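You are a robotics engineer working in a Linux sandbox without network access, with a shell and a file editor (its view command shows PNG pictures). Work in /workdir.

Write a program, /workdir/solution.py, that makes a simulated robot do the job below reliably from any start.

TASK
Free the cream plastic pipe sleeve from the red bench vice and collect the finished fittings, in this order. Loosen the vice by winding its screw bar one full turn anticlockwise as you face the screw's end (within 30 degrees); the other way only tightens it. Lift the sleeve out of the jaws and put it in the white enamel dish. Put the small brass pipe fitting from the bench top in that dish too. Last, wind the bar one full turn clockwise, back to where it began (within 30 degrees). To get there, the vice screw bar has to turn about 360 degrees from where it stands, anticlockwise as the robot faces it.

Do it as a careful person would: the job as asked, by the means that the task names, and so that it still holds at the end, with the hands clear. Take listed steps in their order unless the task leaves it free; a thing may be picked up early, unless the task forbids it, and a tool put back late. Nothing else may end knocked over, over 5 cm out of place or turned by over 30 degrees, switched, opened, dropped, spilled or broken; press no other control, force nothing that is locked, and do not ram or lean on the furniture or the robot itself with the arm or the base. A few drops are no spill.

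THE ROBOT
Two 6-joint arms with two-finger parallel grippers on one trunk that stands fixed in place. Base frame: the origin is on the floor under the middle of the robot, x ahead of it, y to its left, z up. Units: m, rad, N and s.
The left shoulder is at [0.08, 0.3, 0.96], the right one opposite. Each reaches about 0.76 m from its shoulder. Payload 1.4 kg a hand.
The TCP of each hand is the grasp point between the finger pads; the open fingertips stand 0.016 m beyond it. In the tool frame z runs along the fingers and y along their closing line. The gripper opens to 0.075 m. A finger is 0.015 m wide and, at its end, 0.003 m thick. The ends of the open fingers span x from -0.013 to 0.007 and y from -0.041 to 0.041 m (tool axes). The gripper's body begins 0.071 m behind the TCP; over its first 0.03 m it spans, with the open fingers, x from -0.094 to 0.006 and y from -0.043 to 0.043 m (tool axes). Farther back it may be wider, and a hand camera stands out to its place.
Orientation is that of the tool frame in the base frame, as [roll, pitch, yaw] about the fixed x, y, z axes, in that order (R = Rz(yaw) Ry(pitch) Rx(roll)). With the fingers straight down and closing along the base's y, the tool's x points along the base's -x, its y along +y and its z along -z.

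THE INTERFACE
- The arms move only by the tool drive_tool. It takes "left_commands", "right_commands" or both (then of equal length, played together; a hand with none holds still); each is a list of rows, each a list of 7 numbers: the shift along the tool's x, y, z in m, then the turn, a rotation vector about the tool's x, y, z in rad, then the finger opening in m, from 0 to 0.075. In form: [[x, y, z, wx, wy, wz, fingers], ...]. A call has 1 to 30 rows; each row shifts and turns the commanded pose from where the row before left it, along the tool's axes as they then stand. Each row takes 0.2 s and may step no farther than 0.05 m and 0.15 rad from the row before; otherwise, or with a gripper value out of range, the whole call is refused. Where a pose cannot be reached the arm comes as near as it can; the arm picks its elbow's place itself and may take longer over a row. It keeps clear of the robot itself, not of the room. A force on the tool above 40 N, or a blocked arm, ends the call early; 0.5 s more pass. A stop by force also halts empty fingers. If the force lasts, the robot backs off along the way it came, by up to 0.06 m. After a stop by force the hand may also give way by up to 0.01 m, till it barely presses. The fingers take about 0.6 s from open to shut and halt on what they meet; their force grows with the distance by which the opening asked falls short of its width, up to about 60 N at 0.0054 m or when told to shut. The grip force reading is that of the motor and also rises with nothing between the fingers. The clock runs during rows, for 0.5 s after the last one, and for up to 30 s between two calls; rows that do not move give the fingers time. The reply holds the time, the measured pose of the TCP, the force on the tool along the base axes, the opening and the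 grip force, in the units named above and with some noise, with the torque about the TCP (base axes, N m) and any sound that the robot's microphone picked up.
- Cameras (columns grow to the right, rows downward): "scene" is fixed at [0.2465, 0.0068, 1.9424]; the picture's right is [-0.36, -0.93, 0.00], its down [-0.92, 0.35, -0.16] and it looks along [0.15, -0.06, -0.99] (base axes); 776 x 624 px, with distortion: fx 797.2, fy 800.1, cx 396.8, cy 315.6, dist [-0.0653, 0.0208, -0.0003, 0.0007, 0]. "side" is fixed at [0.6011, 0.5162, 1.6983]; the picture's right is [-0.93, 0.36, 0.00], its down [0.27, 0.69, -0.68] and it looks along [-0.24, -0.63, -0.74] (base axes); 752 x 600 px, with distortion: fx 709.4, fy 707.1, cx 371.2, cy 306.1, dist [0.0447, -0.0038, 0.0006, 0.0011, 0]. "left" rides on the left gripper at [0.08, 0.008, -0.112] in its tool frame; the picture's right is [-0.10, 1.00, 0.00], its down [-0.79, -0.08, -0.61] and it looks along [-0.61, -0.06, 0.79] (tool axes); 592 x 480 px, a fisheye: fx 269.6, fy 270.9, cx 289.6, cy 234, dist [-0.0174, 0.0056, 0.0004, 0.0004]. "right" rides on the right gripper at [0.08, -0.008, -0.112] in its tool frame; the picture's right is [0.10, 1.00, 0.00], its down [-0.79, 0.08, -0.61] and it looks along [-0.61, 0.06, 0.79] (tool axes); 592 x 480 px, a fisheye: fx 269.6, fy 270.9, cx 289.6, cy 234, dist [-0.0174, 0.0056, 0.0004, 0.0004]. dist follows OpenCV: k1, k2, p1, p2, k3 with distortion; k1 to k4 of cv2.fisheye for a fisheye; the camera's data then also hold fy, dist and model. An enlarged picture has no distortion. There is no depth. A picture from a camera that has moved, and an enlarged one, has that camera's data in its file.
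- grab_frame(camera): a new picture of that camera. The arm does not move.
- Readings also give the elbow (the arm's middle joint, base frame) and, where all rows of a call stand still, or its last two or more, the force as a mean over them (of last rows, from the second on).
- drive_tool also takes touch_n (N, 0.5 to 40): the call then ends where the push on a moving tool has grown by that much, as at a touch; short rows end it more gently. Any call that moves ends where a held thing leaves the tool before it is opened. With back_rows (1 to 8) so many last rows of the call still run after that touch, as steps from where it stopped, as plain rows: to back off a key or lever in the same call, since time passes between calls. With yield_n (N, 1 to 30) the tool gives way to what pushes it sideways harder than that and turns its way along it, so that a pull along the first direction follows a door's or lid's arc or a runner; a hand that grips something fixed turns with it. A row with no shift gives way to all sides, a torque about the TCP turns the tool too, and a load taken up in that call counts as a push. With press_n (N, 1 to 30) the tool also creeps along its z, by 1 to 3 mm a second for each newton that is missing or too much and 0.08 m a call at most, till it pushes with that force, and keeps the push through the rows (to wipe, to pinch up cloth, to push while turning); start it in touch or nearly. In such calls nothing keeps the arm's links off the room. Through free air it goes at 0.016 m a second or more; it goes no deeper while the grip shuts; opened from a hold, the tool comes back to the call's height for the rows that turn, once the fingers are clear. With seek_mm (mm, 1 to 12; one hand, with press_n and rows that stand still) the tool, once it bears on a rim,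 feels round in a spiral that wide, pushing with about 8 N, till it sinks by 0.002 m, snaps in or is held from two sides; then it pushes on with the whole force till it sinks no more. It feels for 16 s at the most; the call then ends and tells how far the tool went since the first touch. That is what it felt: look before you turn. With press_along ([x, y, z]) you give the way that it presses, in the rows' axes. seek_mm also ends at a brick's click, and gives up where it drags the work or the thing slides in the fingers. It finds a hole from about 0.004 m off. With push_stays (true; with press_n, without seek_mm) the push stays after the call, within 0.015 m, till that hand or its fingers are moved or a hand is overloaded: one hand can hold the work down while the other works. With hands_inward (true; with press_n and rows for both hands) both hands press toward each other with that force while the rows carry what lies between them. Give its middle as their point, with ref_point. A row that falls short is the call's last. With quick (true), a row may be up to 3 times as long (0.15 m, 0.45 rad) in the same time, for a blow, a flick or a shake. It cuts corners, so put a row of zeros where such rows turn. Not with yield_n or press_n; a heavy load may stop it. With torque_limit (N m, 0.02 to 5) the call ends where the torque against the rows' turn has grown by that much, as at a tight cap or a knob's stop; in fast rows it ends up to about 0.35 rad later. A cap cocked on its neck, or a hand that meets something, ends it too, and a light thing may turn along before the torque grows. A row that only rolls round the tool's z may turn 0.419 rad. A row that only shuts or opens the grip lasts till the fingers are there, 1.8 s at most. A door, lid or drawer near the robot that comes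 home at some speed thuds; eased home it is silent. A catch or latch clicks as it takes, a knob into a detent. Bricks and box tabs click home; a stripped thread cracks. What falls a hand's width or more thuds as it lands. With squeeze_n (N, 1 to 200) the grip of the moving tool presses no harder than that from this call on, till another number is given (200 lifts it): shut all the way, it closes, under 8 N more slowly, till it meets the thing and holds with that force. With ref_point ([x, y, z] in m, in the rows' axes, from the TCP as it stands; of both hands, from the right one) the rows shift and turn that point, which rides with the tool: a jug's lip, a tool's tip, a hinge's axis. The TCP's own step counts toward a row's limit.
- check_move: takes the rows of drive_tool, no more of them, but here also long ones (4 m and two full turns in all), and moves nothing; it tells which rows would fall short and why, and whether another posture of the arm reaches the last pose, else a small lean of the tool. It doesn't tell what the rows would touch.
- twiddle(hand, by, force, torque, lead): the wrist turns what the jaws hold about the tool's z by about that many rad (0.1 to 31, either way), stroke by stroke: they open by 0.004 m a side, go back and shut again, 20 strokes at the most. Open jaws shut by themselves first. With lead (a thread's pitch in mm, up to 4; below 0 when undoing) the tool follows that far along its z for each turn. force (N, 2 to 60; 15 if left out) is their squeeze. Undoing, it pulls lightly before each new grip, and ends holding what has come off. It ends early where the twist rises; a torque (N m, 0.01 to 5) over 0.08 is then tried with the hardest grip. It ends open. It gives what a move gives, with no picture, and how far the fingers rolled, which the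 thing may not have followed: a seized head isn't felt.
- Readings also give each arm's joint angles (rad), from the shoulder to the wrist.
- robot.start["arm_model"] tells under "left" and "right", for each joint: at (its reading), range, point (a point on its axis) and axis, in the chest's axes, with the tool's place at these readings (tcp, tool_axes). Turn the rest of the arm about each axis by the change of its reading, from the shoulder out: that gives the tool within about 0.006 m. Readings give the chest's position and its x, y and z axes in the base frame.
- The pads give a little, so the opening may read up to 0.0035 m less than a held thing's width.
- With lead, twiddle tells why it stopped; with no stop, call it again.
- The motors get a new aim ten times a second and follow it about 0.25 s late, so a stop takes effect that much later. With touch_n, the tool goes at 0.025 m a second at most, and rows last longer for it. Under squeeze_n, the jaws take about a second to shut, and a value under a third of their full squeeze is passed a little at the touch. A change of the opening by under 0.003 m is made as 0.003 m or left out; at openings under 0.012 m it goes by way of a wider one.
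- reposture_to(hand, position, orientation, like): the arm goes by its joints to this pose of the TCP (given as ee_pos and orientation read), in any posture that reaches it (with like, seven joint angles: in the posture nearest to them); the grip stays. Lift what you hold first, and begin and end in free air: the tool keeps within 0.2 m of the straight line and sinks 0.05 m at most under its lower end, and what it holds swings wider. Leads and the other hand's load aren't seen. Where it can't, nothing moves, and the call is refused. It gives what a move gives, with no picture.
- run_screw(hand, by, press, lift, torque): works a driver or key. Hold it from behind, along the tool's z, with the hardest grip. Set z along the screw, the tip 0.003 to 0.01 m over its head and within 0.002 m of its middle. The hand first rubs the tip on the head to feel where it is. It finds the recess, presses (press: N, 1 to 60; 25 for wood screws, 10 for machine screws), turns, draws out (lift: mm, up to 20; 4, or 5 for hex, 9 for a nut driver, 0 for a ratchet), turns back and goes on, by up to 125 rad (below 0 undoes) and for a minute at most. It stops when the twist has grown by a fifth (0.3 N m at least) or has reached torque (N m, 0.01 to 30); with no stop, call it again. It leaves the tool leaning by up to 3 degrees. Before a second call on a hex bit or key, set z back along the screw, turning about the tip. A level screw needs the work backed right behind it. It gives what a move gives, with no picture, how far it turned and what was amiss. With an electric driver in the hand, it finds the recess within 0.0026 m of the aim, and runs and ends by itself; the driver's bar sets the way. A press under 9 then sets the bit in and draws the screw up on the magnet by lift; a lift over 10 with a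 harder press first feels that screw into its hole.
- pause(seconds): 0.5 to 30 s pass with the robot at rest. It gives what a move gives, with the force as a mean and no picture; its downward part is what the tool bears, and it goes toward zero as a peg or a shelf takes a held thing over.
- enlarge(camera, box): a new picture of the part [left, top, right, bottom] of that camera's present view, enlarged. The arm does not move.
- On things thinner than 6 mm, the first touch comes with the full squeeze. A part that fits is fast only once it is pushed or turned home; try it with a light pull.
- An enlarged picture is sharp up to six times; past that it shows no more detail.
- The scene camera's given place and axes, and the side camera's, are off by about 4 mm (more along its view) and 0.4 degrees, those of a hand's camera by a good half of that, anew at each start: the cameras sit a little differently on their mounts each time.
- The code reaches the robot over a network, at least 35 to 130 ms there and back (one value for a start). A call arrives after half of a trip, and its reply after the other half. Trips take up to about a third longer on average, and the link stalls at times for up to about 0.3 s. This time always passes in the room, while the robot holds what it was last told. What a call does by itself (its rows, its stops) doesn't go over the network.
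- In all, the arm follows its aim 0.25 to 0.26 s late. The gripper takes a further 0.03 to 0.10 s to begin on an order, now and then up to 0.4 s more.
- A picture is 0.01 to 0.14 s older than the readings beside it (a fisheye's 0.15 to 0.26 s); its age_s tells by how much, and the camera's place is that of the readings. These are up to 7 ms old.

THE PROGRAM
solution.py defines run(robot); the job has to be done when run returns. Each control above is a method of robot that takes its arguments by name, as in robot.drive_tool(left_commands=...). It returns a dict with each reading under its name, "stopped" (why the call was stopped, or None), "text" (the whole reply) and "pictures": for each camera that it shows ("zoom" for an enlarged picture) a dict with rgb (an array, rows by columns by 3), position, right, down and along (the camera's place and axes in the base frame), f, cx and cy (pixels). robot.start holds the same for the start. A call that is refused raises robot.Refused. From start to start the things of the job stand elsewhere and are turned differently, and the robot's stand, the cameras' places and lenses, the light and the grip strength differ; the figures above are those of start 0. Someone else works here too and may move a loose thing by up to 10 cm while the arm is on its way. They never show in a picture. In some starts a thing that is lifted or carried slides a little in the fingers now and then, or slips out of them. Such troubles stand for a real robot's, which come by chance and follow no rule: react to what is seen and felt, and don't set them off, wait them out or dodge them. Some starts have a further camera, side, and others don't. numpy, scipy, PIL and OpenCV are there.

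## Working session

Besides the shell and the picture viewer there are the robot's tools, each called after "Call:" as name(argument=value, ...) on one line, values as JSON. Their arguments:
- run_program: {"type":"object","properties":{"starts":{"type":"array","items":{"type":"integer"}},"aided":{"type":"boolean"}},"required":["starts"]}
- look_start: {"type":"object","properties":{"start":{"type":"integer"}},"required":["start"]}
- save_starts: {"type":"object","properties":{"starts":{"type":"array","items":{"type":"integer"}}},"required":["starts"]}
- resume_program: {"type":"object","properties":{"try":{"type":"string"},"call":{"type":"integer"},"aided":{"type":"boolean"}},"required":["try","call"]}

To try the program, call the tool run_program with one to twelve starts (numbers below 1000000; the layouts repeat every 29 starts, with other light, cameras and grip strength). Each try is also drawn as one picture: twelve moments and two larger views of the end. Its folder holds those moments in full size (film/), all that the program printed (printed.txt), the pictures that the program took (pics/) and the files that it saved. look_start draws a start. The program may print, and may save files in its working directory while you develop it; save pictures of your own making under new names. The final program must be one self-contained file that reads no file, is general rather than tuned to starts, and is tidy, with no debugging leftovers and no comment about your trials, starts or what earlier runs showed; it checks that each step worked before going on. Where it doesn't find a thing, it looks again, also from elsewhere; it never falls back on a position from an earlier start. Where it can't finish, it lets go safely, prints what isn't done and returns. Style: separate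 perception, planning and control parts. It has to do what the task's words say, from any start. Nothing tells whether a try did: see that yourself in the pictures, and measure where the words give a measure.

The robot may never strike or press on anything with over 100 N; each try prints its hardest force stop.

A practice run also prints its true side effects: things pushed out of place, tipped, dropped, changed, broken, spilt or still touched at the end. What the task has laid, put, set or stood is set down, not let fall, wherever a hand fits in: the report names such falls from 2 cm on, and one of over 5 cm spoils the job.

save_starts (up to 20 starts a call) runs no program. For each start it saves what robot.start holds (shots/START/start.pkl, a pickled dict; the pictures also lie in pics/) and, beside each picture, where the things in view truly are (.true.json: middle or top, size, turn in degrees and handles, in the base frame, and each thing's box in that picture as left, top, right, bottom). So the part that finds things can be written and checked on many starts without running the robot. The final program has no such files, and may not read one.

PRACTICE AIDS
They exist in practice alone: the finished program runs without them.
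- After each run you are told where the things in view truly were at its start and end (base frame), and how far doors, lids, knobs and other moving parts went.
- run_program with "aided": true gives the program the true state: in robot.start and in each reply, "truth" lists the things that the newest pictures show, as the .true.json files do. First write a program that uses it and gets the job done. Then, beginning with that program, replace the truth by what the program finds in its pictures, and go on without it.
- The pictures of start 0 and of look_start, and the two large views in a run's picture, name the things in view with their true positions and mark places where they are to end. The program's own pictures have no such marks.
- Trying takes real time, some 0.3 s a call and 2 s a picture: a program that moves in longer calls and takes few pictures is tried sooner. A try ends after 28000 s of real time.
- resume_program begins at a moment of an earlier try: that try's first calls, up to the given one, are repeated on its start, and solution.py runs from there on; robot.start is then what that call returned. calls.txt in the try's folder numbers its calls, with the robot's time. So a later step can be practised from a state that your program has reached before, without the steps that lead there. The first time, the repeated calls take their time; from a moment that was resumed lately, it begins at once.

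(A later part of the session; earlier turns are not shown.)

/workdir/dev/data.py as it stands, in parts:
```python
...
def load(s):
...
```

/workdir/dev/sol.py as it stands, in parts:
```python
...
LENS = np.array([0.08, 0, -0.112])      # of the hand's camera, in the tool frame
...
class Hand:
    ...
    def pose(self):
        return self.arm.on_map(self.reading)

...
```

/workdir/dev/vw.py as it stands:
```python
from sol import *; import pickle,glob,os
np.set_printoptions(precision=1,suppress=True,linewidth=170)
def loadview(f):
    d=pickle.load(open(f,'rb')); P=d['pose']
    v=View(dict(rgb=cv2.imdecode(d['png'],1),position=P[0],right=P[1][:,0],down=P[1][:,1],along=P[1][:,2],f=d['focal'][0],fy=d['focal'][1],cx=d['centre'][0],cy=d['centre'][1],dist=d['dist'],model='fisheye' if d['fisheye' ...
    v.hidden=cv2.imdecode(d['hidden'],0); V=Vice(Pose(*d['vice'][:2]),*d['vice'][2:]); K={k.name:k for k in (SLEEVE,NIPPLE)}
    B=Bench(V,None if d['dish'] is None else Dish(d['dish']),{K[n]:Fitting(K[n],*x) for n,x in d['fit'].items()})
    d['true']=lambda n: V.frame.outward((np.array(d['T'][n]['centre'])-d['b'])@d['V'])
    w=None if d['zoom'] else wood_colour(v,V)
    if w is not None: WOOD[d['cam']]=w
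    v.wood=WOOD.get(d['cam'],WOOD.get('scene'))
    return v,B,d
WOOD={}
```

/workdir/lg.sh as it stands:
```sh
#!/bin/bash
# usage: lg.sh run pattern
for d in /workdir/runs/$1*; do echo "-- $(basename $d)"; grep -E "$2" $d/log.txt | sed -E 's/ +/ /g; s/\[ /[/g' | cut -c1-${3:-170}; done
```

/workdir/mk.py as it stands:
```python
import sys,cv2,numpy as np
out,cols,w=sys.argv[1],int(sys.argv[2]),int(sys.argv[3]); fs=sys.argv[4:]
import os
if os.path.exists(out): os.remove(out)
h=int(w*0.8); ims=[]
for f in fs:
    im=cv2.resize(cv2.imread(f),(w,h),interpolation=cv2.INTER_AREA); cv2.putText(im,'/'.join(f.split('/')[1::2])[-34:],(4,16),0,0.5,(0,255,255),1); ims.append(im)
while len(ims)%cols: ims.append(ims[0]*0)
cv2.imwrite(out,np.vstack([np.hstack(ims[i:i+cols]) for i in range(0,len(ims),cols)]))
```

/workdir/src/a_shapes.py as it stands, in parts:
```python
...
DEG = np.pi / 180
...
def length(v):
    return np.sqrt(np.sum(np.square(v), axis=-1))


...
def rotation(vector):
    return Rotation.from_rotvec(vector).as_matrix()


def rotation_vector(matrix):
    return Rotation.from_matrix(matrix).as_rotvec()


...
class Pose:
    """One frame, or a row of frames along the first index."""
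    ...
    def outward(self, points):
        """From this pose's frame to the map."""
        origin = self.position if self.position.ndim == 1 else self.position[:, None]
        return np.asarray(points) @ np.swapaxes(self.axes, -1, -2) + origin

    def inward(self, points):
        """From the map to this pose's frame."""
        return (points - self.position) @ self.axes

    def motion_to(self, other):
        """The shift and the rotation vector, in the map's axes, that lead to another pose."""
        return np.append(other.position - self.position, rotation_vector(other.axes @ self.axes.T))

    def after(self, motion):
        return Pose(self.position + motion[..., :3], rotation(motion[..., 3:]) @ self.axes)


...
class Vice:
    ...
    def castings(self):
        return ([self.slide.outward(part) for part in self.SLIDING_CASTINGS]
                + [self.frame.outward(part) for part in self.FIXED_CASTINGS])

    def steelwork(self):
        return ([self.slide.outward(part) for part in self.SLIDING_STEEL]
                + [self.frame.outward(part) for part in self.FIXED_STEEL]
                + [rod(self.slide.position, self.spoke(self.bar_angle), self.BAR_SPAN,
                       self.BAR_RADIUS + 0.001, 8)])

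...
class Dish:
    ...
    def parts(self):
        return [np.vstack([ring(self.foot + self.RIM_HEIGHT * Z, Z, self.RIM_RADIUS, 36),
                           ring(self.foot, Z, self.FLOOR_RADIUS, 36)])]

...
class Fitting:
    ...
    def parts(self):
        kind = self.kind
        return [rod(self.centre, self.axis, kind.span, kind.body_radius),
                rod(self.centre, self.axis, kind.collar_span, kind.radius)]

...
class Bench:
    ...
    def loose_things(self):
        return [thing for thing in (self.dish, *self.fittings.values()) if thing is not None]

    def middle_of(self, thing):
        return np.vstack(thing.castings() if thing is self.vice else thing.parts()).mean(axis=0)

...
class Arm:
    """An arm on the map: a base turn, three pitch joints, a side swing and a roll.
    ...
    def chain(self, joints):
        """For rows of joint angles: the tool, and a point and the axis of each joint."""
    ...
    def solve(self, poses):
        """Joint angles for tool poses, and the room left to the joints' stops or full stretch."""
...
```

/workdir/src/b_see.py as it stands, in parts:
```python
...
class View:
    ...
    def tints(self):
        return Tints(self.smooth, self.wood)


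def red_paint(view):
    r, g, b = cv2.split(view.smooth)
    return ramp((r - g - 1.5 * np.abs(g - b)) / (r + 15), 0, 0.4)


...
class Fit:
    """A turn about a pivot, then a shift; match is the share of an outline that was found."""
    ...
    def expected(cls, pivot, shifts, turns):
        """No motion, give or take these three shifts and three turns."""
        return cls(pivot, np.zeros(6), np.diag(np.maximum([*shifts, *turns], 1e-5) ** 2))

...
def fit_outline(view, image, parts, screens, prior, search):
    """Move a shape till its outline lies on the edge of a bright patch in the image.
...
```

```bash
cd /workdir; ./lg.sh 011_start93 '.' 175 | tail -n +75 | grep -v TEXT | head -75
```

```text
121.2 #60 send r 5 at [179.8 140.3 -18.4] err [3.6 1.5 18.2] [1.2 -2.7 -0.1] f [7.1 3.7 0.9] w 0.0344
122.9 #61 send r 5 at [179.7 140.9 -18.3] err [3.6 1.5 16.3] [1.2 -2.7 -0.3] f [7.9 3.8 1.5] w 0.0344
122.9 #61 reach miss [1.3 1.8 14.2 0.5 -1. 0.3]
123.9 #62 send r 1 at [179.8 140.8 -18.9] err [3.7 1.4 15.7] [1.1 -2.7 -0.2] f [1.5 0.4 1.3] w 0.0484
126.8 #63 send r 11 at [142.3 137.3 3.1] err [1.5 -1.8 -11.1] [-0.6 0.5 0. ] f [6.9 3. 0. ] w 0.0484
126.8 #63 == search_for 
132.5 #64 send r 23 at [-325.4 -94.7 146.3] err [0.9 -1.1 1.2] [0.1 -0.4 -0.2] f [-0.1 2.4 0.8] w 0.0484
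132.5 #68 SURVEY scene dish [163.8 141.7 -28. ] [165.2 141.9 -28. ] | sleeve [154.2 129. -18.5] [-0. 0. 1.] [155.3 129.6 -20. ] 0 | brass fitting [192.9 410. -32.9] [-0.2 1. -
132.5 #68 == collect 
132.5 #68 == search_for 
132.5 #72 SURVEY scene dish [163.8 141.7 -28. ] [165.2 141.9 -28. ] | sleeve [154.3 129.1 -18.5] [-0. 0. 1.] [155.3 129.6 -20. ] 0 | brass fitting [192.9 410. -32.9] [-0.2 1. 
132.5 #72 grasp R False 8246.0 tilt 84 incl -83 [-12.7 -1.4 16.6]
132.5 #72 grasp R True 9227.3 tilt 81 incl 43 [-1. 0. 9.]
132.5 #72 grasp L False 38.5 tilt 56 incl 1 [-1. -0.1 9.1]
132.5 #72 plan_into_dish L 15.7 tilt 64 incl 5 [154. 166.5 -9.9] [-0.8 0.6 -0.2]
132.5 #72 grasp L True 6.2 tilt 53 incl 0 [-1. 0. 8.9]
132.5 #72 plan_into_dish L 17.2 tilt 62 incl 0 [141. 158.2 -10. ] [0.5 0.9 -0. ]
132.5 #72 == pick left
141.8 #73 send l 1 at [-276.1 504.4 146.5] err [-1.2 -0. 1.1] [0. 0.2 0.3] f [-0.6 -2.2 0.5] w 0.0660
146.7 #74 send l 19 at [150.4 406.1 24.7] err [-3.9 2. 2.1] [-0. 0.6 -0.2] f [-13.6 4.1 -3.2] w 0.0660
146.7 #75 PLACE left brass fitting 0.00/0.25/0.81 [-4.4 -2. -19.9 2.8 2.6 -1.6] shift [4.4 2. 19.9] twist [0.8 -1.8 -3.6]
149.8 #76 send l 10 at [172.8 404.8 0.7] err [-0.6 0.8 5.7] [-0.4 -0.4 0. ] f [6.4 -0.2 1. ] w 0.0660
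149.8 #76 reach miss [-3.3 1.2 -3.6 0.4 1. -0.2]
149.8 #77 PLACE left brass fitting 0.00/0.00/0.94 [2.1 -2.1 4. 1.7 0.2 -0.6] shift [2.3 4. 15.9] twist [1.3 -1.7 -5.4]
152.3 #78 send l 8 at [186.4 407.7 -23.1] err [1.8 -0.4 14.3] [-0.4 -1.4 0.1] f [-5.8 1.1 0. ] w 0.0660
154.0 #79 send l 5 at [187.8 408.1 -23.6] err [4.2 -0.7 18.1] [-0.1 -2.5 0.4] f [5.2 -1.7 4.1] w 0.0660
155.6 #80 send l 5 at [187.9 408.4 -24. ] err [6.4 -0.8 21.5] [0.1 -3.3 0.5] f [3. -1.4 4. ] w 0.0660
157.3 #81 send l 5 at [186.5 409.2 -24. ] err [7.1 -0.2 25.1] [0.2 -3.6 0.5] f [-8. 0.8 2.3] w 0.0660
157.3 #81 reach miss [-1.3 -0.5 -4.5 -0.2 0.5 -0. ]
159.4 #82 send l 1 at [187.1 411.9 -24.7] err [7.4 2.5 24.4] [0.6 -3.7 0.8] f [-4.6 0.5 4.1] w 0.0394
162.2 #83 send l 11 at [149.1 407.4 -8.7] err [0.6 2.4 -10.6] [0.3 0.7 0.2] f [9.8 -2. 1.5] w 0.0394
162.2 #83 == put_in_dish left
162.2 #83 plan_into_dish L 17.5 tilt 62 incl 0 [142.1 159.7 -10.1] [0.6 0.8 0. ]
168.4 #84 send l 17 at [117.1 182.4 38.4] err [-0.9 2.5 -10. ] [0.4 1.3 0.4] f [-10.8 5.8 -3.6] w 0.0394
168.4 #85 PLACE left Dish 0.78/0.69 [1.5 1.6 0.8 0.2 1.9 -0. ] shift [0.9 2.4 15.2] twist [0.8 -3.3 -4.6]
172.3 #86 send l 15 at [127.6 169.9 -3.1] err [10.1 -3.6 32.4] [-2.1 -4.8 0.2] f [2.4 -0.3 4.3] w 0.0394
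174.4 #87 send l 7 at [126.7 169.4 -5.2] err [17.3 -8.2 54.7] [-3.9 -7.7 0.1] f [-1.1 1.1 4.6] w 0.0394
176.1 #88 send l 5 at [127.4 169.8 -5.1] err [20.8 -9.7 61.7] [-4.6 -8.7 -0. ] f [2. -0.7 6.7] w 0.0394
177.7 #89 send l 5 at [127. 170.1 -5.5] err [21.5 -10.4 62.1] [-4.7 -8.8 -0. ] f [-1.6 0.5 5.1] w 0.0394
177.7 #89 SETBACK the left hand is held up
177.7 #89 == let_go left
181.1 #90 send l 13 at [116.1 176.7 -20.4] err [33.4 -15.2 68.4] [-5.6 -11.9 -0.2] f [-3.6 2.1 5.9] w 0.0394
181.1 #90 == put_on_bench left
181.1 #90 plan_onto_bench L 5.6 tilt 47 incl 5 [162.8 550.3 -30.3] [0.1 1. 0.1]
192.5 #92 send l 41 at [136.4 548. 38.1] err [0.1 -3.9 6.1] [-0.3 -0.8 -0.2] f [6.1 -0.3 2.8] w 0.0394
194.9 #93 send l 9 at [148.7 552.5 -6.6] err [-1.2 -2.7 7.4] [-0.3 -0.2 -0.4] f [-0.1 -1. 0.6] w 0.0394
194.9 #93 reach miss [1.3 -1.2 -1.2 -0.1 -0.6 0.3]
196.8 #94 send l 6 at [154.6 551.5 -25.3] err [-2.2 -2.1 7. ] [-0. 0. -0.7] f [-10.5 -0.8 0.1] w 0.0394
196.8 #94 reach miss [1. -0.5 0.4 -0.2 -0.3 0.2]
197.8 #95 send l 1 at [156. 552.8 -24.4] err [-1. -0.7 7.9] [-0. -0.2 -0.4] f [-5.4 -0.4 0. ] w 0.0533
200.7 #96 send l 11 at [138.8 552.8 13.3] err [1. -1.6 -11.3] [-0.2 1.1 -0.3] f [-0.9 -1. -2.4] w 0.0533
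200.7 #96 == search_for 
205.3 #97 send l 18 at [-273.3 505.1 150.1] err [1.5 0.9 4.7] [0.2 -0.7 0.1] f [1.2 1.4 4.2] w 0.0533
205.3 #105 SURVEY scene dish None [90.7 229.8 -928. ] | sleeve NONE [-735.8 558.4 -929. ] 90 | brass fitting [195.7 555.3 -32.9] [0.1 1. -0. ] [193.7 555.9 -33. ] 174 bulbs 3 
205.3 #111 SURVEY side dish None [90.7 229.8 -928. ] | sleeve NONE [-735.8 558.4 -929. ] 90 | brass fitting [195.7 555.3 -32.9] [0.1 1. -0. ] [193.7 555.9 -33. ] 174 bulbs 3 c
216.2 #112 send r 12 at [-138.3 76.1 202.8] err [-3.2 -2.1 -2.3] [-0.4 0.4 -0. ] f [0.3 0.8 2.2] w 0.0484
216.2 #119 SURVEY scene dish None [90.7 229.8 -928. ] | sleeve NONE [-735.8 558.4 -929. ] 90 | brass fitting [195.7 555.3 -32.9] [0.1 1. -0. ] [193.7 555.9 -33. ] 174 bulbs 3 
216.2 #124 SURVEY side dish None [90.7 229.8 -928. ] | sleeve NONE [-735.8 558.4 -929. ] 90 | brass fitting [195.7 555.3 -32.9] [0.1 1. -0. ] [193.7 555.9 -33. ] 174 bulbs 3 c
216.2 #125 SURVEY right dish None [90.7 229.8 -928. ] | sleeve [390.3 354. -25.2] [0.8 0.6 -0. ] [-735.8 558.4 -929. ] 90 | brass fitting [195.7 555.3 -32.9] [0.1 1. -0. ] [19
226.1 #126 send r 12 at [-324.4 -93.7 147.4] err [1.8 -0. 2.3] [0.2 -0.7 -0.3] f [0.4 2.2 2.1] w 0.0484
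229.5 #127 send l 12 at [-81.2 385.1 203.2] err [-3.6 2.4 -2.1] [0.2 0.8 0.1] f [-3.8 0.2 -2.2] w 0.0533
229.5 #128 SURVEY scene dish None [90.7 229.8 -928. ] | sleeve [390.3 354. -25.2] [0.8 0.6 -0. ] [-735.8 558.4 -929. ] 90 | brass fitting [195.7 555.3 -32.9] [0.1 1. -0. ] [19
229.5 #129 SURVEY side dish None [90.7 229.8 -928. ] | sleeve [390.3 354. -25.2] [0.8 0.6 -0. ] [-735.8 558.4 -929. ] 90 | brass fitting [195.7 555.3 -32.9] [0.1 1. -0. ] [193
229.5 #130 SURVEY left dish None [90.7 229.8 -928. ] | sleeve [390.3 354. -25.2] [0.8 0.6 -0. ] [-735.8 558.4 -929. ] 90 | brass fitting [195.7 555.3 -32.9] [0.1 1. -0. ] [193
233.5 #131 send l 11 at [-273.6 504.8 149. ] err [1.2 0.6 3.6] [-0.1 -0.6 0.2] f [1.2 -1.9 3.9] w 0.0533
233.5 #131 SETBACK the dish is not seen
233.5 #131 END cpu 40
```

View /workdir/runs/011_start93/film.png

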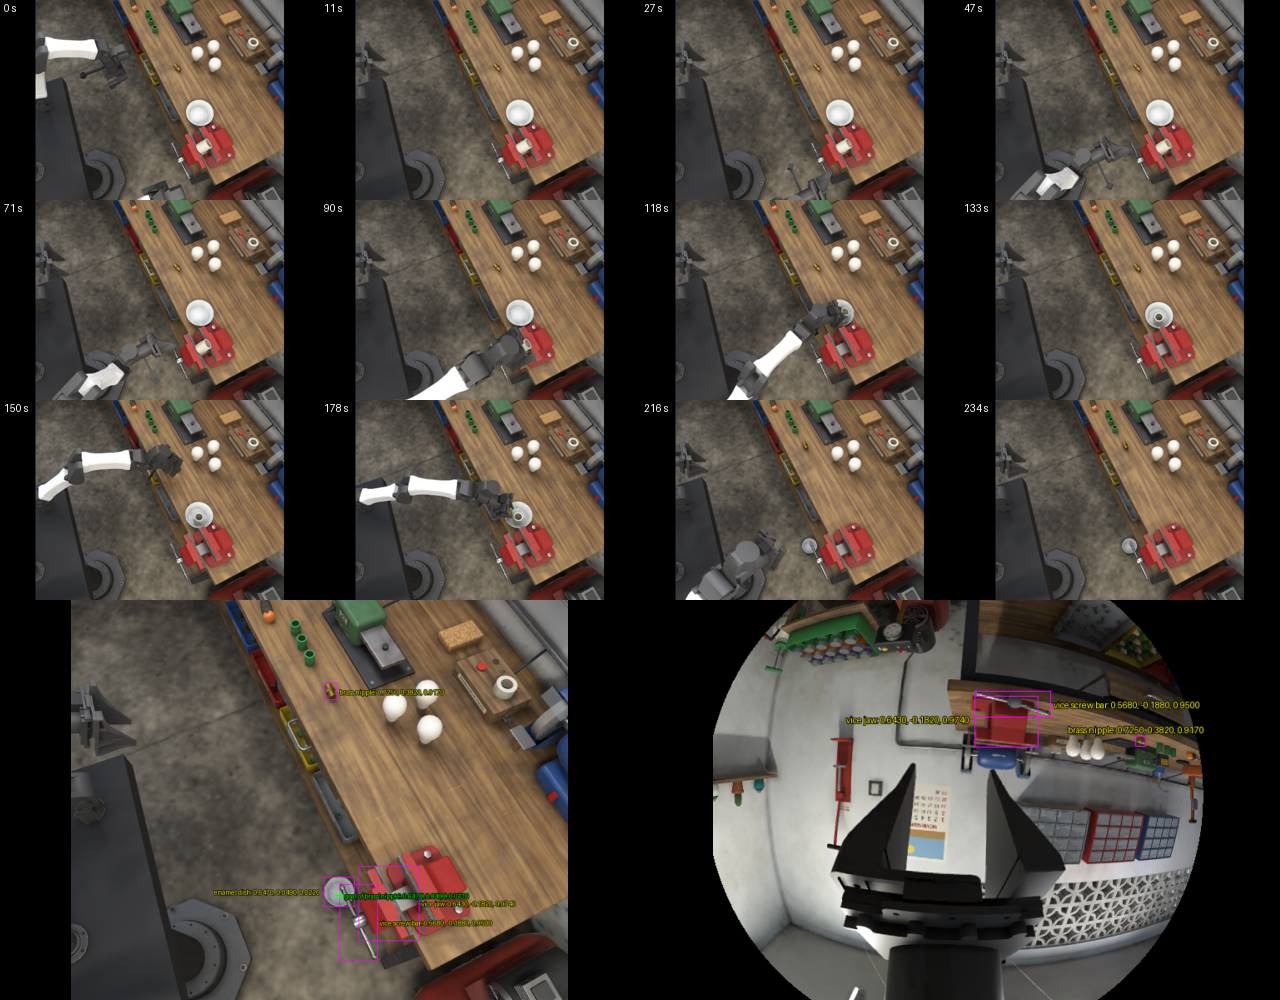

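```bash
cd /workdir; ./lg.sh 011_start20 'BAR|SETB|crank|send r (1[5-9]|[2-9][0-9]) ' 130 | head -32;  ./lg.sh 011_start48 'BAR|SETB|crank|PLACE' 150 | head -9; ./lg.sh 011_start1 '.' 150 | grep -B12 -A3 SETBACK; python3 mk.py v/a.png 3 520 $(ls runs/011_start48/fit0{17,18,19,20,21,22,23}.jpg 2>/dev/null | head -3)
```

```text
-- 011_start20
 7.5 #6 send r 18 at [-132.5 -142.3 143.5] err [-0.6 -0.6 0.3] [0.1 0.1 -0. ] f [0.3 2.9 3.3] w 0.0749
 11.2 #12 crank R 1.7 [93.4 -0. -35.8]
 11.2 #12 crank L 1045.7 [100. -0. -0.]
 19.7 #14 send r 18 at [-61.7 -56.9 24.8] err [0.5 0. 1. ] [-0.2 0.3 0.3] f [0.8 0.7 3.7] w 0.0419
 19.7 #15 BAR thought 0.0 read 1.0 clarity 0.94 true 0.0
 22.1 #17 BAR thought 1.0 read -0.5 clarity 0.91 true 0.0
 39.6 #24 send r 32 at [1.4 57.8 13.4] err [6.3 0.5 12.2] [2.7 -2. -0.8] f [3.3 0.9 1.9] w 0.0118
 42.7 #27 BAR thought 166.9 read 172.9 clarity 0.91 true 172.7
 51.8 #30 send r 33 at [-39.4 -55.8 10. ] err [0.8 0.7 2.7] [-0.4 -0.1 -0. ] f [-0.3 1.4 0. ] w 0.0416
 51.8 #31 BAR thought 172.9 read 171.9 clarity 0.93 true 172.7
 69.4 #38 send r 32 at [-2.5 54.5 19.8] err [5.1 -2.2 11. ] [1.7 -1.8 -1.3] f [1.2 -0.9 0.2] w 0.0115
 72.6 #41 BAR thought 340.1 read 349.6 clarity 0.91 true 347.0
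 81.5 #44 send r 32 at [-42.8 -55.1 5.4] err [0.5 1. 1.4] [-0.5 -0.2 0.1] f [-1. 1.1 2.2] w 0.0416
 81.5 #45 BAR thought 349.6 read 347.1 clarity 0.90 true 347.0
 81.5 #46 BAR thought 347.1 read 347.1 clarity 0.90 true 347.0
 90.7 #49 send r 32 at [-44.6 54.4 25.7] err [-1.5 -1.1 -1.4] [0.2 0.3 0. ] f [-1.5 -6.5 1.5] w 0.0416
 90.7 #50 BAR thought 347.1 read 349.1 clarity 0.83 true 347.0
 90.7 #51 BAR thought 349.1 read 348.6 clarity 0.80 true 347.0
 99.8 #54 send r 32 at [-42.9 -55. 6.1] err [0.3 0.9 3.1] [-0.1 -0.1 0.2] f [3.9 4.1 -0.5] w 0.0416
 99.8 #55 BAR thought 348.6 read 347.6 clarity 0.90 true 347.0
 99.8 #56 BAR thought 347.6 read 348.1 clarity 0.91 true 347.0
103.0 #59 BAR thought 348.1 read 347.1 clarity 0.88 true 347.0
103.0 #60 BAR thought 347.1 read 347.1 clarity 0.90 true 347.0
112.2 #63 send r 32 at [-44.7 53.2 25.8] err [-1.7 -2.3 -1.2] [0.2 0.6 0.2] f [-1.4 -3. 0. ] w 0.0416
112.2 #64 BAR thought 347.1 read 349.1 clarity 0.82 true 347.0
112.2 #65 BAR thought 349.1 read 349.1 clarity 0.81 true 347.0
121.3 #68 send r 32 at [-42.6 -56.2 5.9] err [0.6 -0.3 2.4] [-0.4 0.1 0.1] f [1.9 2.6 -1. ] w 0.0416
121.3 #69 BAR thought 349.1 read 347.6 clarity 0.91 true 347.0
121.3 #70 BAR thought 347.6 read 347.6 clarity 0.92 true 347.0
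121.3 #70 SETBACK the bar stands at 348 degrees
126.7 #71 send r 20 at [-131.5 -140.9 140.5] err [0.7 -0.3 -2.3] [0. 0.2 -0.1] f [0. 2. -5.] w 0.0416
-- 011_start48
 10.6 #12 crank R 0.5 [97.8 -0. -20.8]
 10.6 #12 crank L 8.0 [80.8 -58.7 -5.2]
 19.4 #15 NOPLACE right Vice 0.05 [1.2 9.6 -10.6 0.5 0.3 1. ] shift [0. 0. 0.] twist [0. 0. 0.]
 21.3 #17 NOPLACE right Vice 0.00 [0. 0. 0. 0. 0. 0.] shift [0. 0. 0.] twist [0. 0. 0.]
 23.2 #19 NOPLACE right Vice 0.00 [0. 0. 0. 0. 0. 0.] shift [0. 0. 0.] twist [0. 0. 0.]
 25.1 #20 SETBACK the screw bar is not seen
 27.9 #23 NOPLACE right Vice 0.06 [1.6 -5.9 1.5 1.1 -2.8 -0.5] shift [0. 0. 0.] twist [0. 0. 0.]
 29.8 #25 NOPLACE right Vice 0.00 [0. 0. 0. 0. 0. 0.] shift [0. 0. 0.] twist [0. 0. 0.]
207.7 #115 PLACE right Vice 0.92 [1.1 -0.1 -17.1 2.6 -1.6 3.8] shift [-5. -9.4 -2.6] twist [1. 3.2 -3.5]
207.7 #115 BAR thought 171.0 read 169.5 clarity 0.79 true 172.0
209.8 #116 send r 7 at [-25.5 52.8 29.3] err [-0.7 -0.9 3.6] [-0.3 0. -0.4] f [-1.8 1. 1.3] w 0.0421
211.4 #117 send r 5 at [-26.3 53. 24.2] err [0. -1.4 2.2] [-0.5 0. -0.3] f [-0.9 -0.3 1.6] w 0.0421
211.4 #117 reach miss [-1.1 0.6 0.5 0.4 0. -0. ]
213.3 #118 send r 7 at [-6.2 54.7 11.7] err [-1.7 -2.4 2.6] [0.3 -0.2 -0.1] f [-1.9 -0.6 1.2] w 0.0421
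214.9 #119 send r 5 at [-5.2 55.5 9.5] err [-2. -2.6 0.6] [0.3 0. -0.1] f [-2.5 -2.4 -0.2] w 0.0421
216.4 #120 send r 5 at [-5.1 56. 9.1] err [-2.4 -2.4 -1.3] [0.2 0.1 -0.1] f [-0.8 -2.1 0.2] w 0.0421
218.0 #121 send r 5 at [-4.6 56.2 10.3] err [-2.3 -2.2 -1.9] [0.2 0.1 -0. ] f [-0.9 -1.8 -1.5] w 0.0421
218.0 #121 reach miss [0. -0.3 1.1 -0. -0. -0.1]
220.8 #122 send r 1 at [-4.6 56.2 10.7] err [-2.3 -2.2 -1.5] [-0.3 0.4 0.2] f [-0.6 -1.8 0.5] w 0.0117
227.3 #123 TEXT ['stops so far: 1, the hardest at 50 N', 'stopped in row 30 (right hand): the force on the tool passed its limit at 50 N (the readings
227.3 #123 SETBACK stopped in row 30 (right hand): the force on the tool passed its limit at 50 N (the readings are from after the stop); the commande
228.3 #124 TEXT ['stops so far: 1, the hardest at 50 N']
228.3 #124 send r 1 at [-6.9 -52. 32.2] err [-4.1 -0.5 -9.1] [0.5 1.8 -0.2] f [-12.1 -3.8 2.3] w 0.0419
230.4 #125 TEXT ['stops so far: 1, the hardest at 50 N']
```

View /workdir/v/a.png

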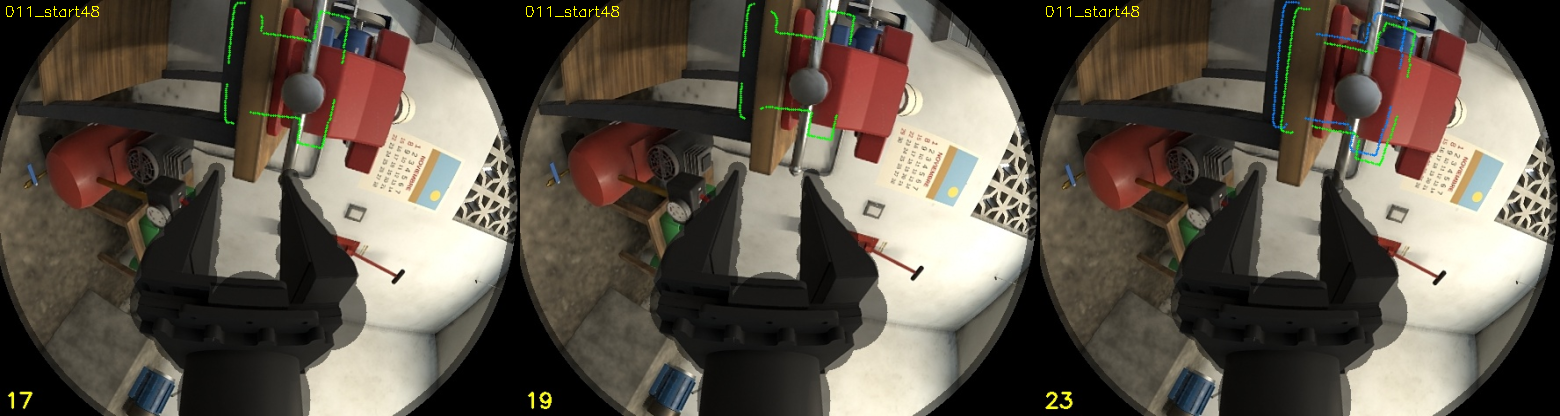

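```bash
cd /workdir; ./lg.sh 011 'VICE' 150; ls runs/011_start48/ | head -20 | tr '\n' ' '; python3 mk.py v/a.png 3 520 runs/011_start48/fit002.jpg runs/011_start48/fit009.jpg runs/011_start1/fit115.jpg
```

```text
-- 011_start1
 0.0 #2 VICE True [366.8 -162.3 938.5] [-9.2 -1.3 -3.5]
 13.3 #15 VICE True [366.7 -162.3 939. ] [-9.3 -1.3 -3. ]
-- 011_start20
 0.0 #2 VICE True [398.2 -164.5 956. ] [-3.8 -1.5 3. ]
 11.2 #9 VICE True [398. -165. 956.4] [-4. -2. 3.4]
-- 011_start3
 0.0 #2 VICE True [371.9 -235.6 955. ] [-1.1 5.4 -0. ]
 10.7 #9 VICE True [371.9 -235.5 955.1] [-1.1 5.5 0.1]
-- 011_start48
 0.0 #2 VICE True [490.6 -228.9 927.3] [1.6 -3.9 -9.7]
 10.6 #9 VICE True [490.6 -228.9 927.4] [1.6 -3.9 -9.6]
-- 011_start65
 0.0 #2 VICE True [654.8 -99.6 953.4] [-5.2 -6.6 0.4]
 10.3 #9 VICE True [654.8 -99.6 953.3] [-5.2 -6.6 0.3]
-- 011_start93
 0.0 #2 VICE True [576.8 -179.5 953.9] [2.8 7.5 3.9]
 11.2 #9 VICE True [576.9 -179.5 953.8] [2.9 7.5 3.8]
calls.txt film film.png fit002.jpg fit004.jpg fit005.jpg fit009.jpg fit011.jpg fit012.jpg fit015.jpg fit017.jpg fit019.jpg fit023.jpg fit025.jpg fit027.jpg fit031.jpg fit033.jpg fit035.jpg fit039.jpg fit041.jpg 
```

View /workdir/v/a.png

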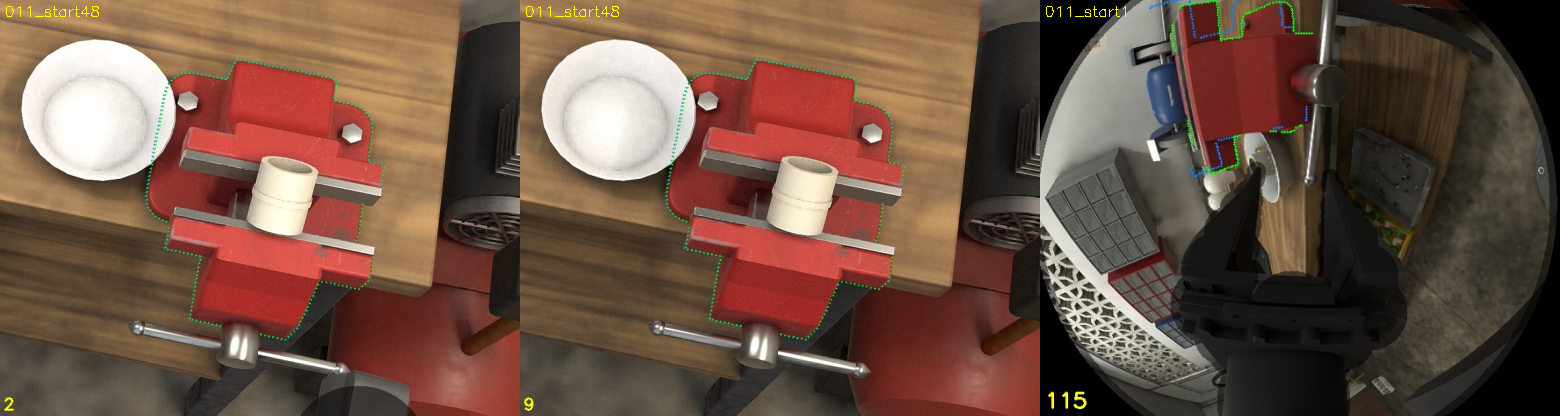

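```bash
cd /workdir/dev; cat > e3.py <<'E'
from vw import *
for f in sorted(glob.glob('../runs/011_start48/view*.pkl')):
    v,B,d=loadview(f)
    if not v.fisheye or int(f[-7:-4])>28: continue
    tool=Pose(*d['tool']); V=B.vice
    fit=fit_outline(v,red_paint(v),V.castings(),V.steelwork(),Fit.expected(tool.position,[.02]*3,[.08]*3),.09)
    print(f[-7:-4],'%.2f'%fit.match,fit.motion*[1e3,1e3,1e3,57,57,57],V.frame.inward(tool.position)*1e3, tool.inward(v.pose.position)*1e3)
E
python3 e3.py; grep -E 'send r' ../runs/011_start48/log.txt | head -4 | cut -c1-170;  ../lg.sh 011_start1 'PLACE right Vice|send r (29|3.) ' 170
```

```text
015 0.88 [-19.1  -5.1  37.7   1.6  -5.8  -0.3] [-64.3 -57.4  15.8] [  78.4   -7.2 -112.6]
017 0.94 [-19.4  -4.7  38.8   1.4  -6.   -0.3] [-77.1 -57.3  28.1] [  78.7   -7.1 -112.7]
019 0.96 [-19.5  -5.5  38.4   1.2  -6.   -0.2] [-92.2 -57.9  40.5] [  78.3   -7.2 -112.3]
023 0.88 [-18.3  -2.6  35.8   1.9  -5.4  -0.1] [-65.8 -56.6  14.8] [  78.4   -7.4 -112.5]
025 0.94 [-19.4  -5.2  38.2   1.4  -6.   -0.3] [-78.  -58.   27.2] [  78.5   -7.4 -112.6]
027 0.98 [-19.7  -5.3  38.8   1.2  -5.9  -0.3] [-91.  -58.5  42.3] [  78.4   -7.1 -112.4]
  6.8 #6    send r 13 at [-236.2  -54.1  172.5] err [-1.  -0.   0.8] [0.  0.1 0.2] f [ 0.6 -0.1  2.9] w 0.0750
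 14.8 #13    send r 1 at [-236.1  -53.9  172.2] err [-0.9  0.2  0.6] [0.  0.2 0.3] f [-0.1 -2.2  2.7] w 0.0420
 19.4 #14    send r 18 at [-64.3 -57.4  15.8] err [ 0.9 -0.4  1.9] [-0.4 -0.3  0.1] f [0.1 0.9 3.5] w 0.0420
 21.3 #16    send r 6 at [-77.1 -57.3  28.1] err [ 2.7 -0.1  1.2] [-0.3 -0.4  0.1] f [ 4.5  0.1 -4.5] w 0.0420
-- 011_start1
 22.0 #21 PLACE right Vice 0.88 [2.8 8.4 17.7 3.6 -2.3 1.4] shift [-2.8 -8.4 -17.7] twist [2. -3. -2.7]
 24.2 #23 PLACE right Vice 0.85 [2.9 -1.1 3.2 -0.2 -0.8 0.2] shift [-5.8 -7.3 -21. ] twist [2.8 -3.2 -2.5]
 39.6 #29 send r 32 at [-8. 55.8 -10.5] err [-3.3 -0.9 -13.4] [3.9 2.6 -1.1] f [-1.4 -1.6 -2.2] w 0.0117
 42.7 #32 PLACE right Vice 0.87 [-0.2 3.9 -18.9 3.6 -0.5 4.2] shift [-5.6 -11.3 -2.1] twist [2.9 2.3 -3.7]
 51.9 #35 send r 33 at [-38.7 -56.4 10.3] err [1. -0.7 2.5] [0. -0.4 0.1] f [-3.2 1.2 1.6] w 0.0416
 51.9 #36 PLACE right Vice 0.82 [-3.3 -1.4 14.3 1.8 0.9 3.1] shift [-2.2 -9.8 -16.4] twist [1.5 -1.2 -3.8]
 69.0 #43 send r 32 at [-16.1 44.8 -2.4] err [-9.5 -10.9 -11. ] [-1. 3.3 -0.8] f [-4.7 -2.3 1.5] w 0.0099
 72.1 #46 PLACE right Vice 0.96 [2. -0.1 -15.9 1.9 -0.7 3.6] shift [-4.2 -9.7 -0.5] twist [1.5 2.9 -3.8]
 85.6 #53 PLACE right Vice 1.00 [8.6 0.7 8.4 0.8 0.8 3.2] shift [-12.8 -10.4 -8.9] twist [3.9 1.9 -1.5]
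 87.7 #55 PLACE right Vice 0.94 [0.8 -3.6 0.5 0. -0.2 -0.1] shift [-13.6 -6.8 -9.5] twist [3.9 2.1 -1.6]
177.7 #101 PLACE right Vice 0.93 [-3.7 0.4 -5. 0.9 -3.1 2. ] shift [-4.1 -9.9 -3.4] twist [1. 3.8 -2.9]
195.5 #108 send r 32 at [2.3 -58.5 4.6] err [6.6 -3. 13.9] [-0.1 -2.5 -0.6] f [2.1 -2. 4.1] w 0.0112
198.6 #111 PLACE right Vice 0.73 [-0.2 -0.4 16.3 2.9 -1.6 4.4] shift [-3.9 -9.5 -19.7] twist [1.5 -1.7 -3.2]
207.7 #114 send r 32 at [-39.9 52.6 27.9] err [-2.6 0.1 -1. ] [0.6 0.3 0.1] f [-0.7 -2.6 -1.1] w 0.0421
207.7 #115 PLACE right Vice 0.92 [1.1 -0.1 -17.1 2.6 -1.6 3.8] shift [-5. -9.4 -2.6] twist [1. 3.2 -3.5]
233.9 #128 PLACE right Vice 0.91 [1.3 -0.2 15.7 1.7 0.2 5.1] shift [-6.3 -9.2 -18.3] twist [3.5 -1.5 -2.4]
250.0 #138 PLACE right Vice 0.98 [-0.5 -3. 2.2 0.2 0.6 2.4] shift [-5.8 -6.2 -20.4] twist [2.6 -3.6 -1.4]
```

```bash
cd /workdir/dev; ls ../runs/011_start1/pics | head -8 | tr '\n' ' '; ls ../runs/011_start1/pics | wc -l; ls ../runs/011_start1/view* | wc -l; cat > e4.py <<'E'
from vw import *; from data import load
import json,sys
def one(r):
    s=int(r.split('start')[1]); D=[]
    J=sorted(f for f in glob.glob(r+'/pics/*.json') if 'true' not in f and not os.path.basename(f).startswith('000'))
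    J=[f for f in J if 'left' in f or 'right' in f]; k=0
    for f in sorted(glob.glob(r+'/view*.pkl')):
        v,B,d=loadview(f)
        if not v.fisheye: continue
        j=json.load(open(J[k])); k+=1; assert d['cam'] in J[k-1]
        cam=Pose(np.array(j['position']),rotation(rotation_vector(np.column_stack([j['right'],j['down'],j['along']]))))
        tool=Pose(*d['tool']); V=B.vice
        R=Pose(cam.outward(v.pose.inward(tool.position)),cam.axes@v.pose.axes.T@tool.axes)
        if v.pose.inward(B.middle_of(V))[2]<.03: continue
        sc=V.steelwork()+[p for o in B.loose_things() for p in o.parts()]
        fit=fit_outline(v,red_paint(v),V.castings(),sc,Fit.expected(tool.position,[.025]*3,[.1]*3),.08)
        if fit.match<.75: continue
        ms=[fit.match]
        if d['lm']!='Vice' and B.dish is not None:
            f2=fit_outline(v,v.tints.whitish,B.dish.parts(),[],fit,.02)
            if f2.match>.65: fit=f2; ms.append(f2.match)
        M=tool.after(-fit.motion)
        D.append(dict(s=s,n=int(f[-7:-4]),side=d['cam'],lm=d['lm'],R=(R.position,R.axes),e=R.motion_to(M),C=fit.covariance,ms=ms,off=V.frame.position-d['b']))
    return D
if __name__=='__main__':
    from multiprocessing import Pool
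    D=Pool(2).map(one,sorted(glob.glob('../runs/01*')))
    pickle.dump(D,open('err.pkl','wb'))
    for L in D:
        if L and L[0]['s'] in (1,20):
            for x in L: print(x['s'],x['n'],x['side'][0],x['lm'],x['e']*[1e3,1e3,1e3,57,57,57],np.sqrt(np.diag(x['C']))*[1e3,1e3,1e3,57,57,57],x['R'][1][:,0])
    print([len(L) for L in D])
E
python3 e4.py 2>&1 | tail -42
```

```text
000_left.json 000_left.png 000_right.json 000_right.png 000_scene.json 000_scene.png 000_side.json 000_side.png 102
45
1 21 r Vice [ -2.8  -8.4 -17.9  -3.6   2.2  -1.4] [1.  1.1 1.  0.3 0.5 0.6] [ 0.1  1.  -0. ]
1 23 r Vice [ -5.8  -7.3 -20.9  -3.3   3.2  -1.6] [1.  0.7 0.7 0.3 0.4 0.5] [0.1 1.  0.1]
1 32 r Vice [-3.9 -9.8  0.3 -5.   0.  -0.9] [1.3 0.8 0.8 0.3 0.3 0.4] [-0.2 -1.  -0. ]
1 36 r Vice [ -3.4  -8.5 -16.5  -3.5   2.2  -0.5] [1.  1.1 0.6 0.3 0.3 0.7] [0.2 1.  0.1]
1 46 r Vice [-4.2 -9.6 -0.3 -4.9 -0.4 -0.9] [0.9 0.6 0.7 0.2 0.4 0.3] [-0.2 -1.  -0.1]
1 53 r Vice [-12.9 -10.3  -9.   -3.9   2.3  -0.9] [0.8 0.7 0.6 0.3 0.4 0.3] [-0.8  0.1 -0.6]
1 55 r Vice [-13.6  -6.8  -9.4  -3.9   2.4  -0.7] [0.5 0.5 0.5 0.3 0.3 0.2] [-0.8  0.1 -0.6]
1 60 r Dish [-11.2  -8.9  -9.   -4.4   2.2  -0.5] [0.8 0.5 0.6 0.3 0.4 0.4] [-0.6  0.1 -0.8]
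1 78 l brass fitting [-0.2  0.2  1.7 -0.8 -0.7 -0.9] [10.1 10.6 16.1  2.   0.9  1.2] [-0.5  0.7 -0.4]
1 80 l brass fitting [-7.3 11.1  6.8 -0.3 -0.6  0.3] [15.3  8.9 18.6  2.4  0.8  2. ] [-0.5  0.7 -0.4]
1 88 l Dish [-15.6  -3.7  -7.5   0.4   0.2   0.5] [0.6 0.4 1.1 0.3 0.5 0.2] [ 0.7  0.7 -0.1]
1 101 r Vice [-4.  -9.8 -3.3 -4.6  0.  -1.7] [0.8 0.6 0.6 0.3 0.3 0.3] [-0.1 -1.  -0.2]
1 111 r Vice [ -4.5  -7.5 -19.1  -3.5   2.3  -1.4] [1.1 0.9 0.8 0.3 0.5 0.8] [0.2 1.  0.2]
1 115 r Vice [-4.4 -9.1 -2.3 -4.9  0.3 -1.1] [1.1 0.7 0.8 0.3 0.3 0.4] [-0.1 -1.  -0.2]
1 128 r Vice [ -7.6  -8.8 -19.1  -3.4   2.1  -1.8] [1.4 0.7 0.8 0.3 0.4 0.4] [-0.2  0.9 -0.4]
1 138 r Vice [ -5.8  -6.  -20.6  -2.8   2.9  -2.2] [0.9 0.6 0.8 0.2 0.5 0.4] [0.  1.  0.1]
20 15 r Vice [-9.7  0.2 17.8  1.9 -3.  -0.4] [1.2 1.  1.  0.3 0.4 0.5] [ 0.  1. -0.]
20 17 r Vice [-11.1  -0.6  16.9   1.9  -3.3  -0.4] [0.9 0.8 0.8 0.3 0.5 0.6] [ 0.  1. -0.]
20 27 r Vice [-14.   -0.5   9.6   3.5  -1.5  -0.3] [0.9 0.8 0.7 0.3 0.4 0.7] [-0. -1.  0.]
20 31 r Vice [-12.   -0.8  17.8   1.8  -2.6  -0.3] [0.9 0.8 0.7 0.3 0.4 0.5] [0.1 1.  0.1]
20 41 r Vice [-13.5   0.3   9.    3.5  -1.6  -0.9] [0.9 0.8 0.8 0.3 0.4 0.5] [-0.1 -1.  -0.1]
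20 45 r Vice [-12.1  -0.7  18.4   2.   -2.4  -0.4] [0.9 0.8 0.8 0.3 0.4 0.6] [0.1 1.  0.1]
20 46 r Vice [-12.7  -0.3  18.7   2.   -2.3  -0.5] [0.9 0.8 0.8 0.3 0.5 0.6] [0.1 1.  0.1]
20 50 r Vice [-14.2   0.6   9.    3.6  -1.8  -1. ] [1.  0.7 0.8 0.3 0.4 0.5] [-0.1 -1.  -0.2]
20 51 r Vice [-13.6   1.    8.4   3.5  -1.9  -0.9] [1.  0.8 0.9 0.3 0.4 0.5] [-0.1 -1.  -0.2]
20 55 r Vice [-12.1  -1.1  18.2   1.9  -2.3  -0.9] [0.9 0.8 0.8 0.3 0.5 0.6] [0.1 1.  0.1]
20 56 r Vice [-12.9  -0.2  18.4   2.1  -2.3  -0.4] [0.9 0.8 0.8 0.3 0.5 0.5] [0.1 1.  0.1]
20 59 r Vice [-12.   -1.2  18.    2.   -2.4  -0.7] [0.9 0.8 0.7 0.3 0.4 0.5] [0.1 1.  0.1]
20 60 r Vice [-12.   -1.1  17.8   2.   -2.4  -0.7] [0.9 0.8 0.7 0.3 0.4 0.5] [0.1 1.  0.1]
20 64 r Vice [-14.2   1.    8.6   3.5  -1.7  -1. ] [1.1 0.8 0.8 0.3 0.4 0.5] [-0.1 -1.  -0.2]
20 65 r Vice [-13.6   1.2   8.4   3.4  -1.8  -1. ] [1.  0.8 0.9 0.3 0.4 0.5] [-0.1 -1.  -0.2]
20 69 r Vice [-12.2  -0.2  17.9   1.9  -2.5  -0.4] [0.9 0.8 0.8 0.3 0.4 0.5] [0.1 1.  0.1]
20 70 r Vice [-12.8  -0.2  18.2   1.9  -2.3  -0.5] [0.9 0.8 0.8 0.3 0.5 0.5] [0.1 1.  0.1]
[0, 12, 11, 18, 14, 11, 16, 17, 7, 24, 11, 10]
```

```bash
cd /workdir/dev; cat > e5.py <<'E'
from vw import *; from data import load
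from scipy.optimize import minimize
from scipy.linalg import block_diag
np.set_printoptions(precision=2)
D=pickle.load(open('err.pkl','rb')); G=[]
def screw(ax,piv,p): return np.r_[np.cross(ax,p-piv),ax]
for L in D:
    for side in ('left','right'):
        M=[x for x in L if x['side']==side and np.sqrt(np.diag(x['C']))[:3].max()<.004]
        if len(M)<2: continue
        a=Arm(load(M[0]['s'])[0],side); Js=[]
        for x in M:
            R=Pose(*x['R']); _,pv,ax=a.chain(a.solve(R[None])[0]); p=R.position
            c=[screw(ax[0,i],pv[0,i],p)*DEG for i in range(6)]
            c+=[np.r_[e,0,0,0]*1e-3 for e in np.eye(3)]
            c+=[np.r_[e,0,0,0]*1e-3 for e in R.axes.T]
            c+=[screw(e,p-R.axes@a.tool_offset,p)*DEG for e in R.axes.T[:2]]
            c+=[screw(e,R.outward(LENS),p)*DEG for e in R.axes.T]
            c+=[screw(e,np.array([.5,-.1,.95]),p)*DEG for e in np.eye(3)]
            Js.append(np.array(c).T)
        G.append((M,np.array(Js)))
print(a.tool_offset)
idx=[0,1,2,3,4,5,6,6,6,7,7,7,8,8,9,9,9,10,10,10]
def cov(h,M,J):
    s=np.exp(h); A=J.reshape(-1,J.shape[2])*s[idx]
    return A@A.T+block_diag(*[x['C']+(j[:,:6]*s[11:17])@(j[:,:6]*s[11:17]).T for x,j in zip(M,J)])
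def nll(h):
    t=0
    for M,J in G:
        K=cov(h,M,J); e=np.concatenate([x['e'] for x in M]); t+=e@np.linalg.solve(K,e)+np.linalg.slogdet(K)[1]
    return t/2
r=minimize(nll,np.log([.5,.5,.5,2,2,2,5,2,1,.3,.4]+[.2]*6),method='L-BFGS-B',bounds=[(-4,3)]*17); s=np.exp(r.x)
print('joints',s[:6],'base',s[6],'toolshift',s[7],'tooltilt',s[8],'lens',s[9],'maprot',s[10],'play',s[11:])
np.set_printoptions(precision=1)
for M,J in G:
    K=cov(r.x,M,J); e=np.concatenate([x['e'] for x in M]); A=J.reshape(-1,J.shape[2])*s[idx]
    th=s[idx]*(A.T@np.linalg.solve(K,e)); o=[];o2=[]
    for i in range(1,len(M)):
        pr=K[6*i:6*i+6,:6*i]@np.linalg.solve(K[:6*i,:6*i],e[:6*i]); o.append(round(1e3*length((pr-M[i]['e'])[:3]))); o2.append(round(1e3*length((M[i-1]['e']-M[i]['e'])[:3])))
    print(M[0]['s'],M[0]['side'][0],th[:14],'\n    model',*o[:14],' | last',*o2[:14])
E
python3 e5.py
```

```text
[0.04 0.   0.17]
joints [0.42 0.02 0.96 2.31 1.55 1.59] base 7.925792393708935 toolshift 2.048469995657826 tooltilt 0.01831563888873418 lens 0.18513549963808337 maprot 0.3237332621393301 play [0.11 0.05 0.02 0.1  0.02 0.02]
2 r [ 0.2  0.   0.3  0.7  1.5 -2.   3.2 12.1  2.5 -0.1 -1.6  6.3  0.   0. ] 
    model 3 2 1 1 5 3 2 3 2 2  | last 2 8 8 7 7 3 8 9 9 10
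25 l [-0.1  0.   0.3  1.   2.1  1.2  1.8 -9.6  3.4 -0.2 -0.8  0.1 -0.   0. ] 
    model 4  | last 4
25 r [-0.4  0.   0.   1.2 -0.7 -3.2  9.6 -3.5  7.5 -0.9  1.1  3.4 -0.   0. ] 
    model 1 4 1 1 4 1 3 1  | last 2 5 5 5 4 6 4 5
3 l [ 0.6  0.   0.8 -0.2  2.4  0.9 -0.6  5.1  1.6 -0.8  0.1 -1.3  0.  -0. ] 
    model 4 2 1 1 0 1 3 1  | last 4 4 3 2 1 2 4 4
3 r [-0.4  0.   0.2  3.1 -2.  -0.2  6.1  2.4  2.5 -0.4 -0.6  1.6 -0.   0. ] 
    model 2 4 1 1 2 1  | last 2 8 8 9 12 1
36 r [-0.  -0.  -0.4 -0.5 -0.5  0.1  2.1  2.  -0.4  2.1 -1.7 -1.9 -0.   0. ] 
    model 1 4 1 1 1 2 3 0 4 2 1 1  | last 2 3 4 4 2 3 4 1 5 6 4 1
8 l [ 0.1  0.   0.4  2.8  0.2  0.6  4.6 -9.8 -0.2  0.2 -0.7 -0.1 -0.   0. ] 
    model 2  | last 2
8 r [-0.2  0.   0.6  0.  -0.9 -2.6 -3.1 -6.5  6.6  1.3 -0.2 -0.2 -0.   0. ] 
    model 1 4 1 1 1 3 1 3  | last 1 6 7 6 1 8 7 8
1 r [ 0.4  0.  -0.1  3.9  2.8 -0.1  0.5  3.2 -5.2 -0.3 -1.5 -0.9 -0.   0. ] 
    model 4 4 3 1 3 3 3 2 2 2 2 1  | last 4 21 17 16 12 4 3 9 16 17 17 4
20 r [ -0.   -0.    0.4  -3.2   0.1   1.3 -14.9  -2.    5.8   0.7   0.6  -1.    0.    0. ] 
    model 3 2 1 0 0 1 1 1 0 1 1 1 1 1  | last 2 8 8 9 10 1 10 1 10 1 1 0 10 1
3 r [-0.4  0.   0.3  3.  -2.  -0.2  7.2  2.7  2.6 -0.3 -0.7  0.9 -0.   0. ] 
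    model 2 3 1 1 2 1  | last 2 8 8 8 13 1
48 r [-0.3 -0.   2.9  3.8 -0.2 -2.6 33.5  1.8 -4.5 -0.  -0.   2.1  0.   0. ] 
    model 2 1 4 1 1 2 1 1 3 1 1 2 1 1  | last 2 1 4 4 1 3 3 1 6 4 1 4 3 1
65 r [-0.2  0.  -0.2  0.4 -0.3 -0.7 -9.1 -3.6  1.7 -2.3  0.3 -0.5  0.   0. ] 
    model 3 7 2 2 2 2 1 1  | last 3 8 5 5 2 3 3 3
93 r [-0.1  0.   0.4 -1.1 -1.6 -0.8 -3.1  3.4  6.   0.5  1.5  2.9 -0.   0. ] 
    model 1 3 1 1 4 1 2  | last 2 5 5 5 4 1 2
```

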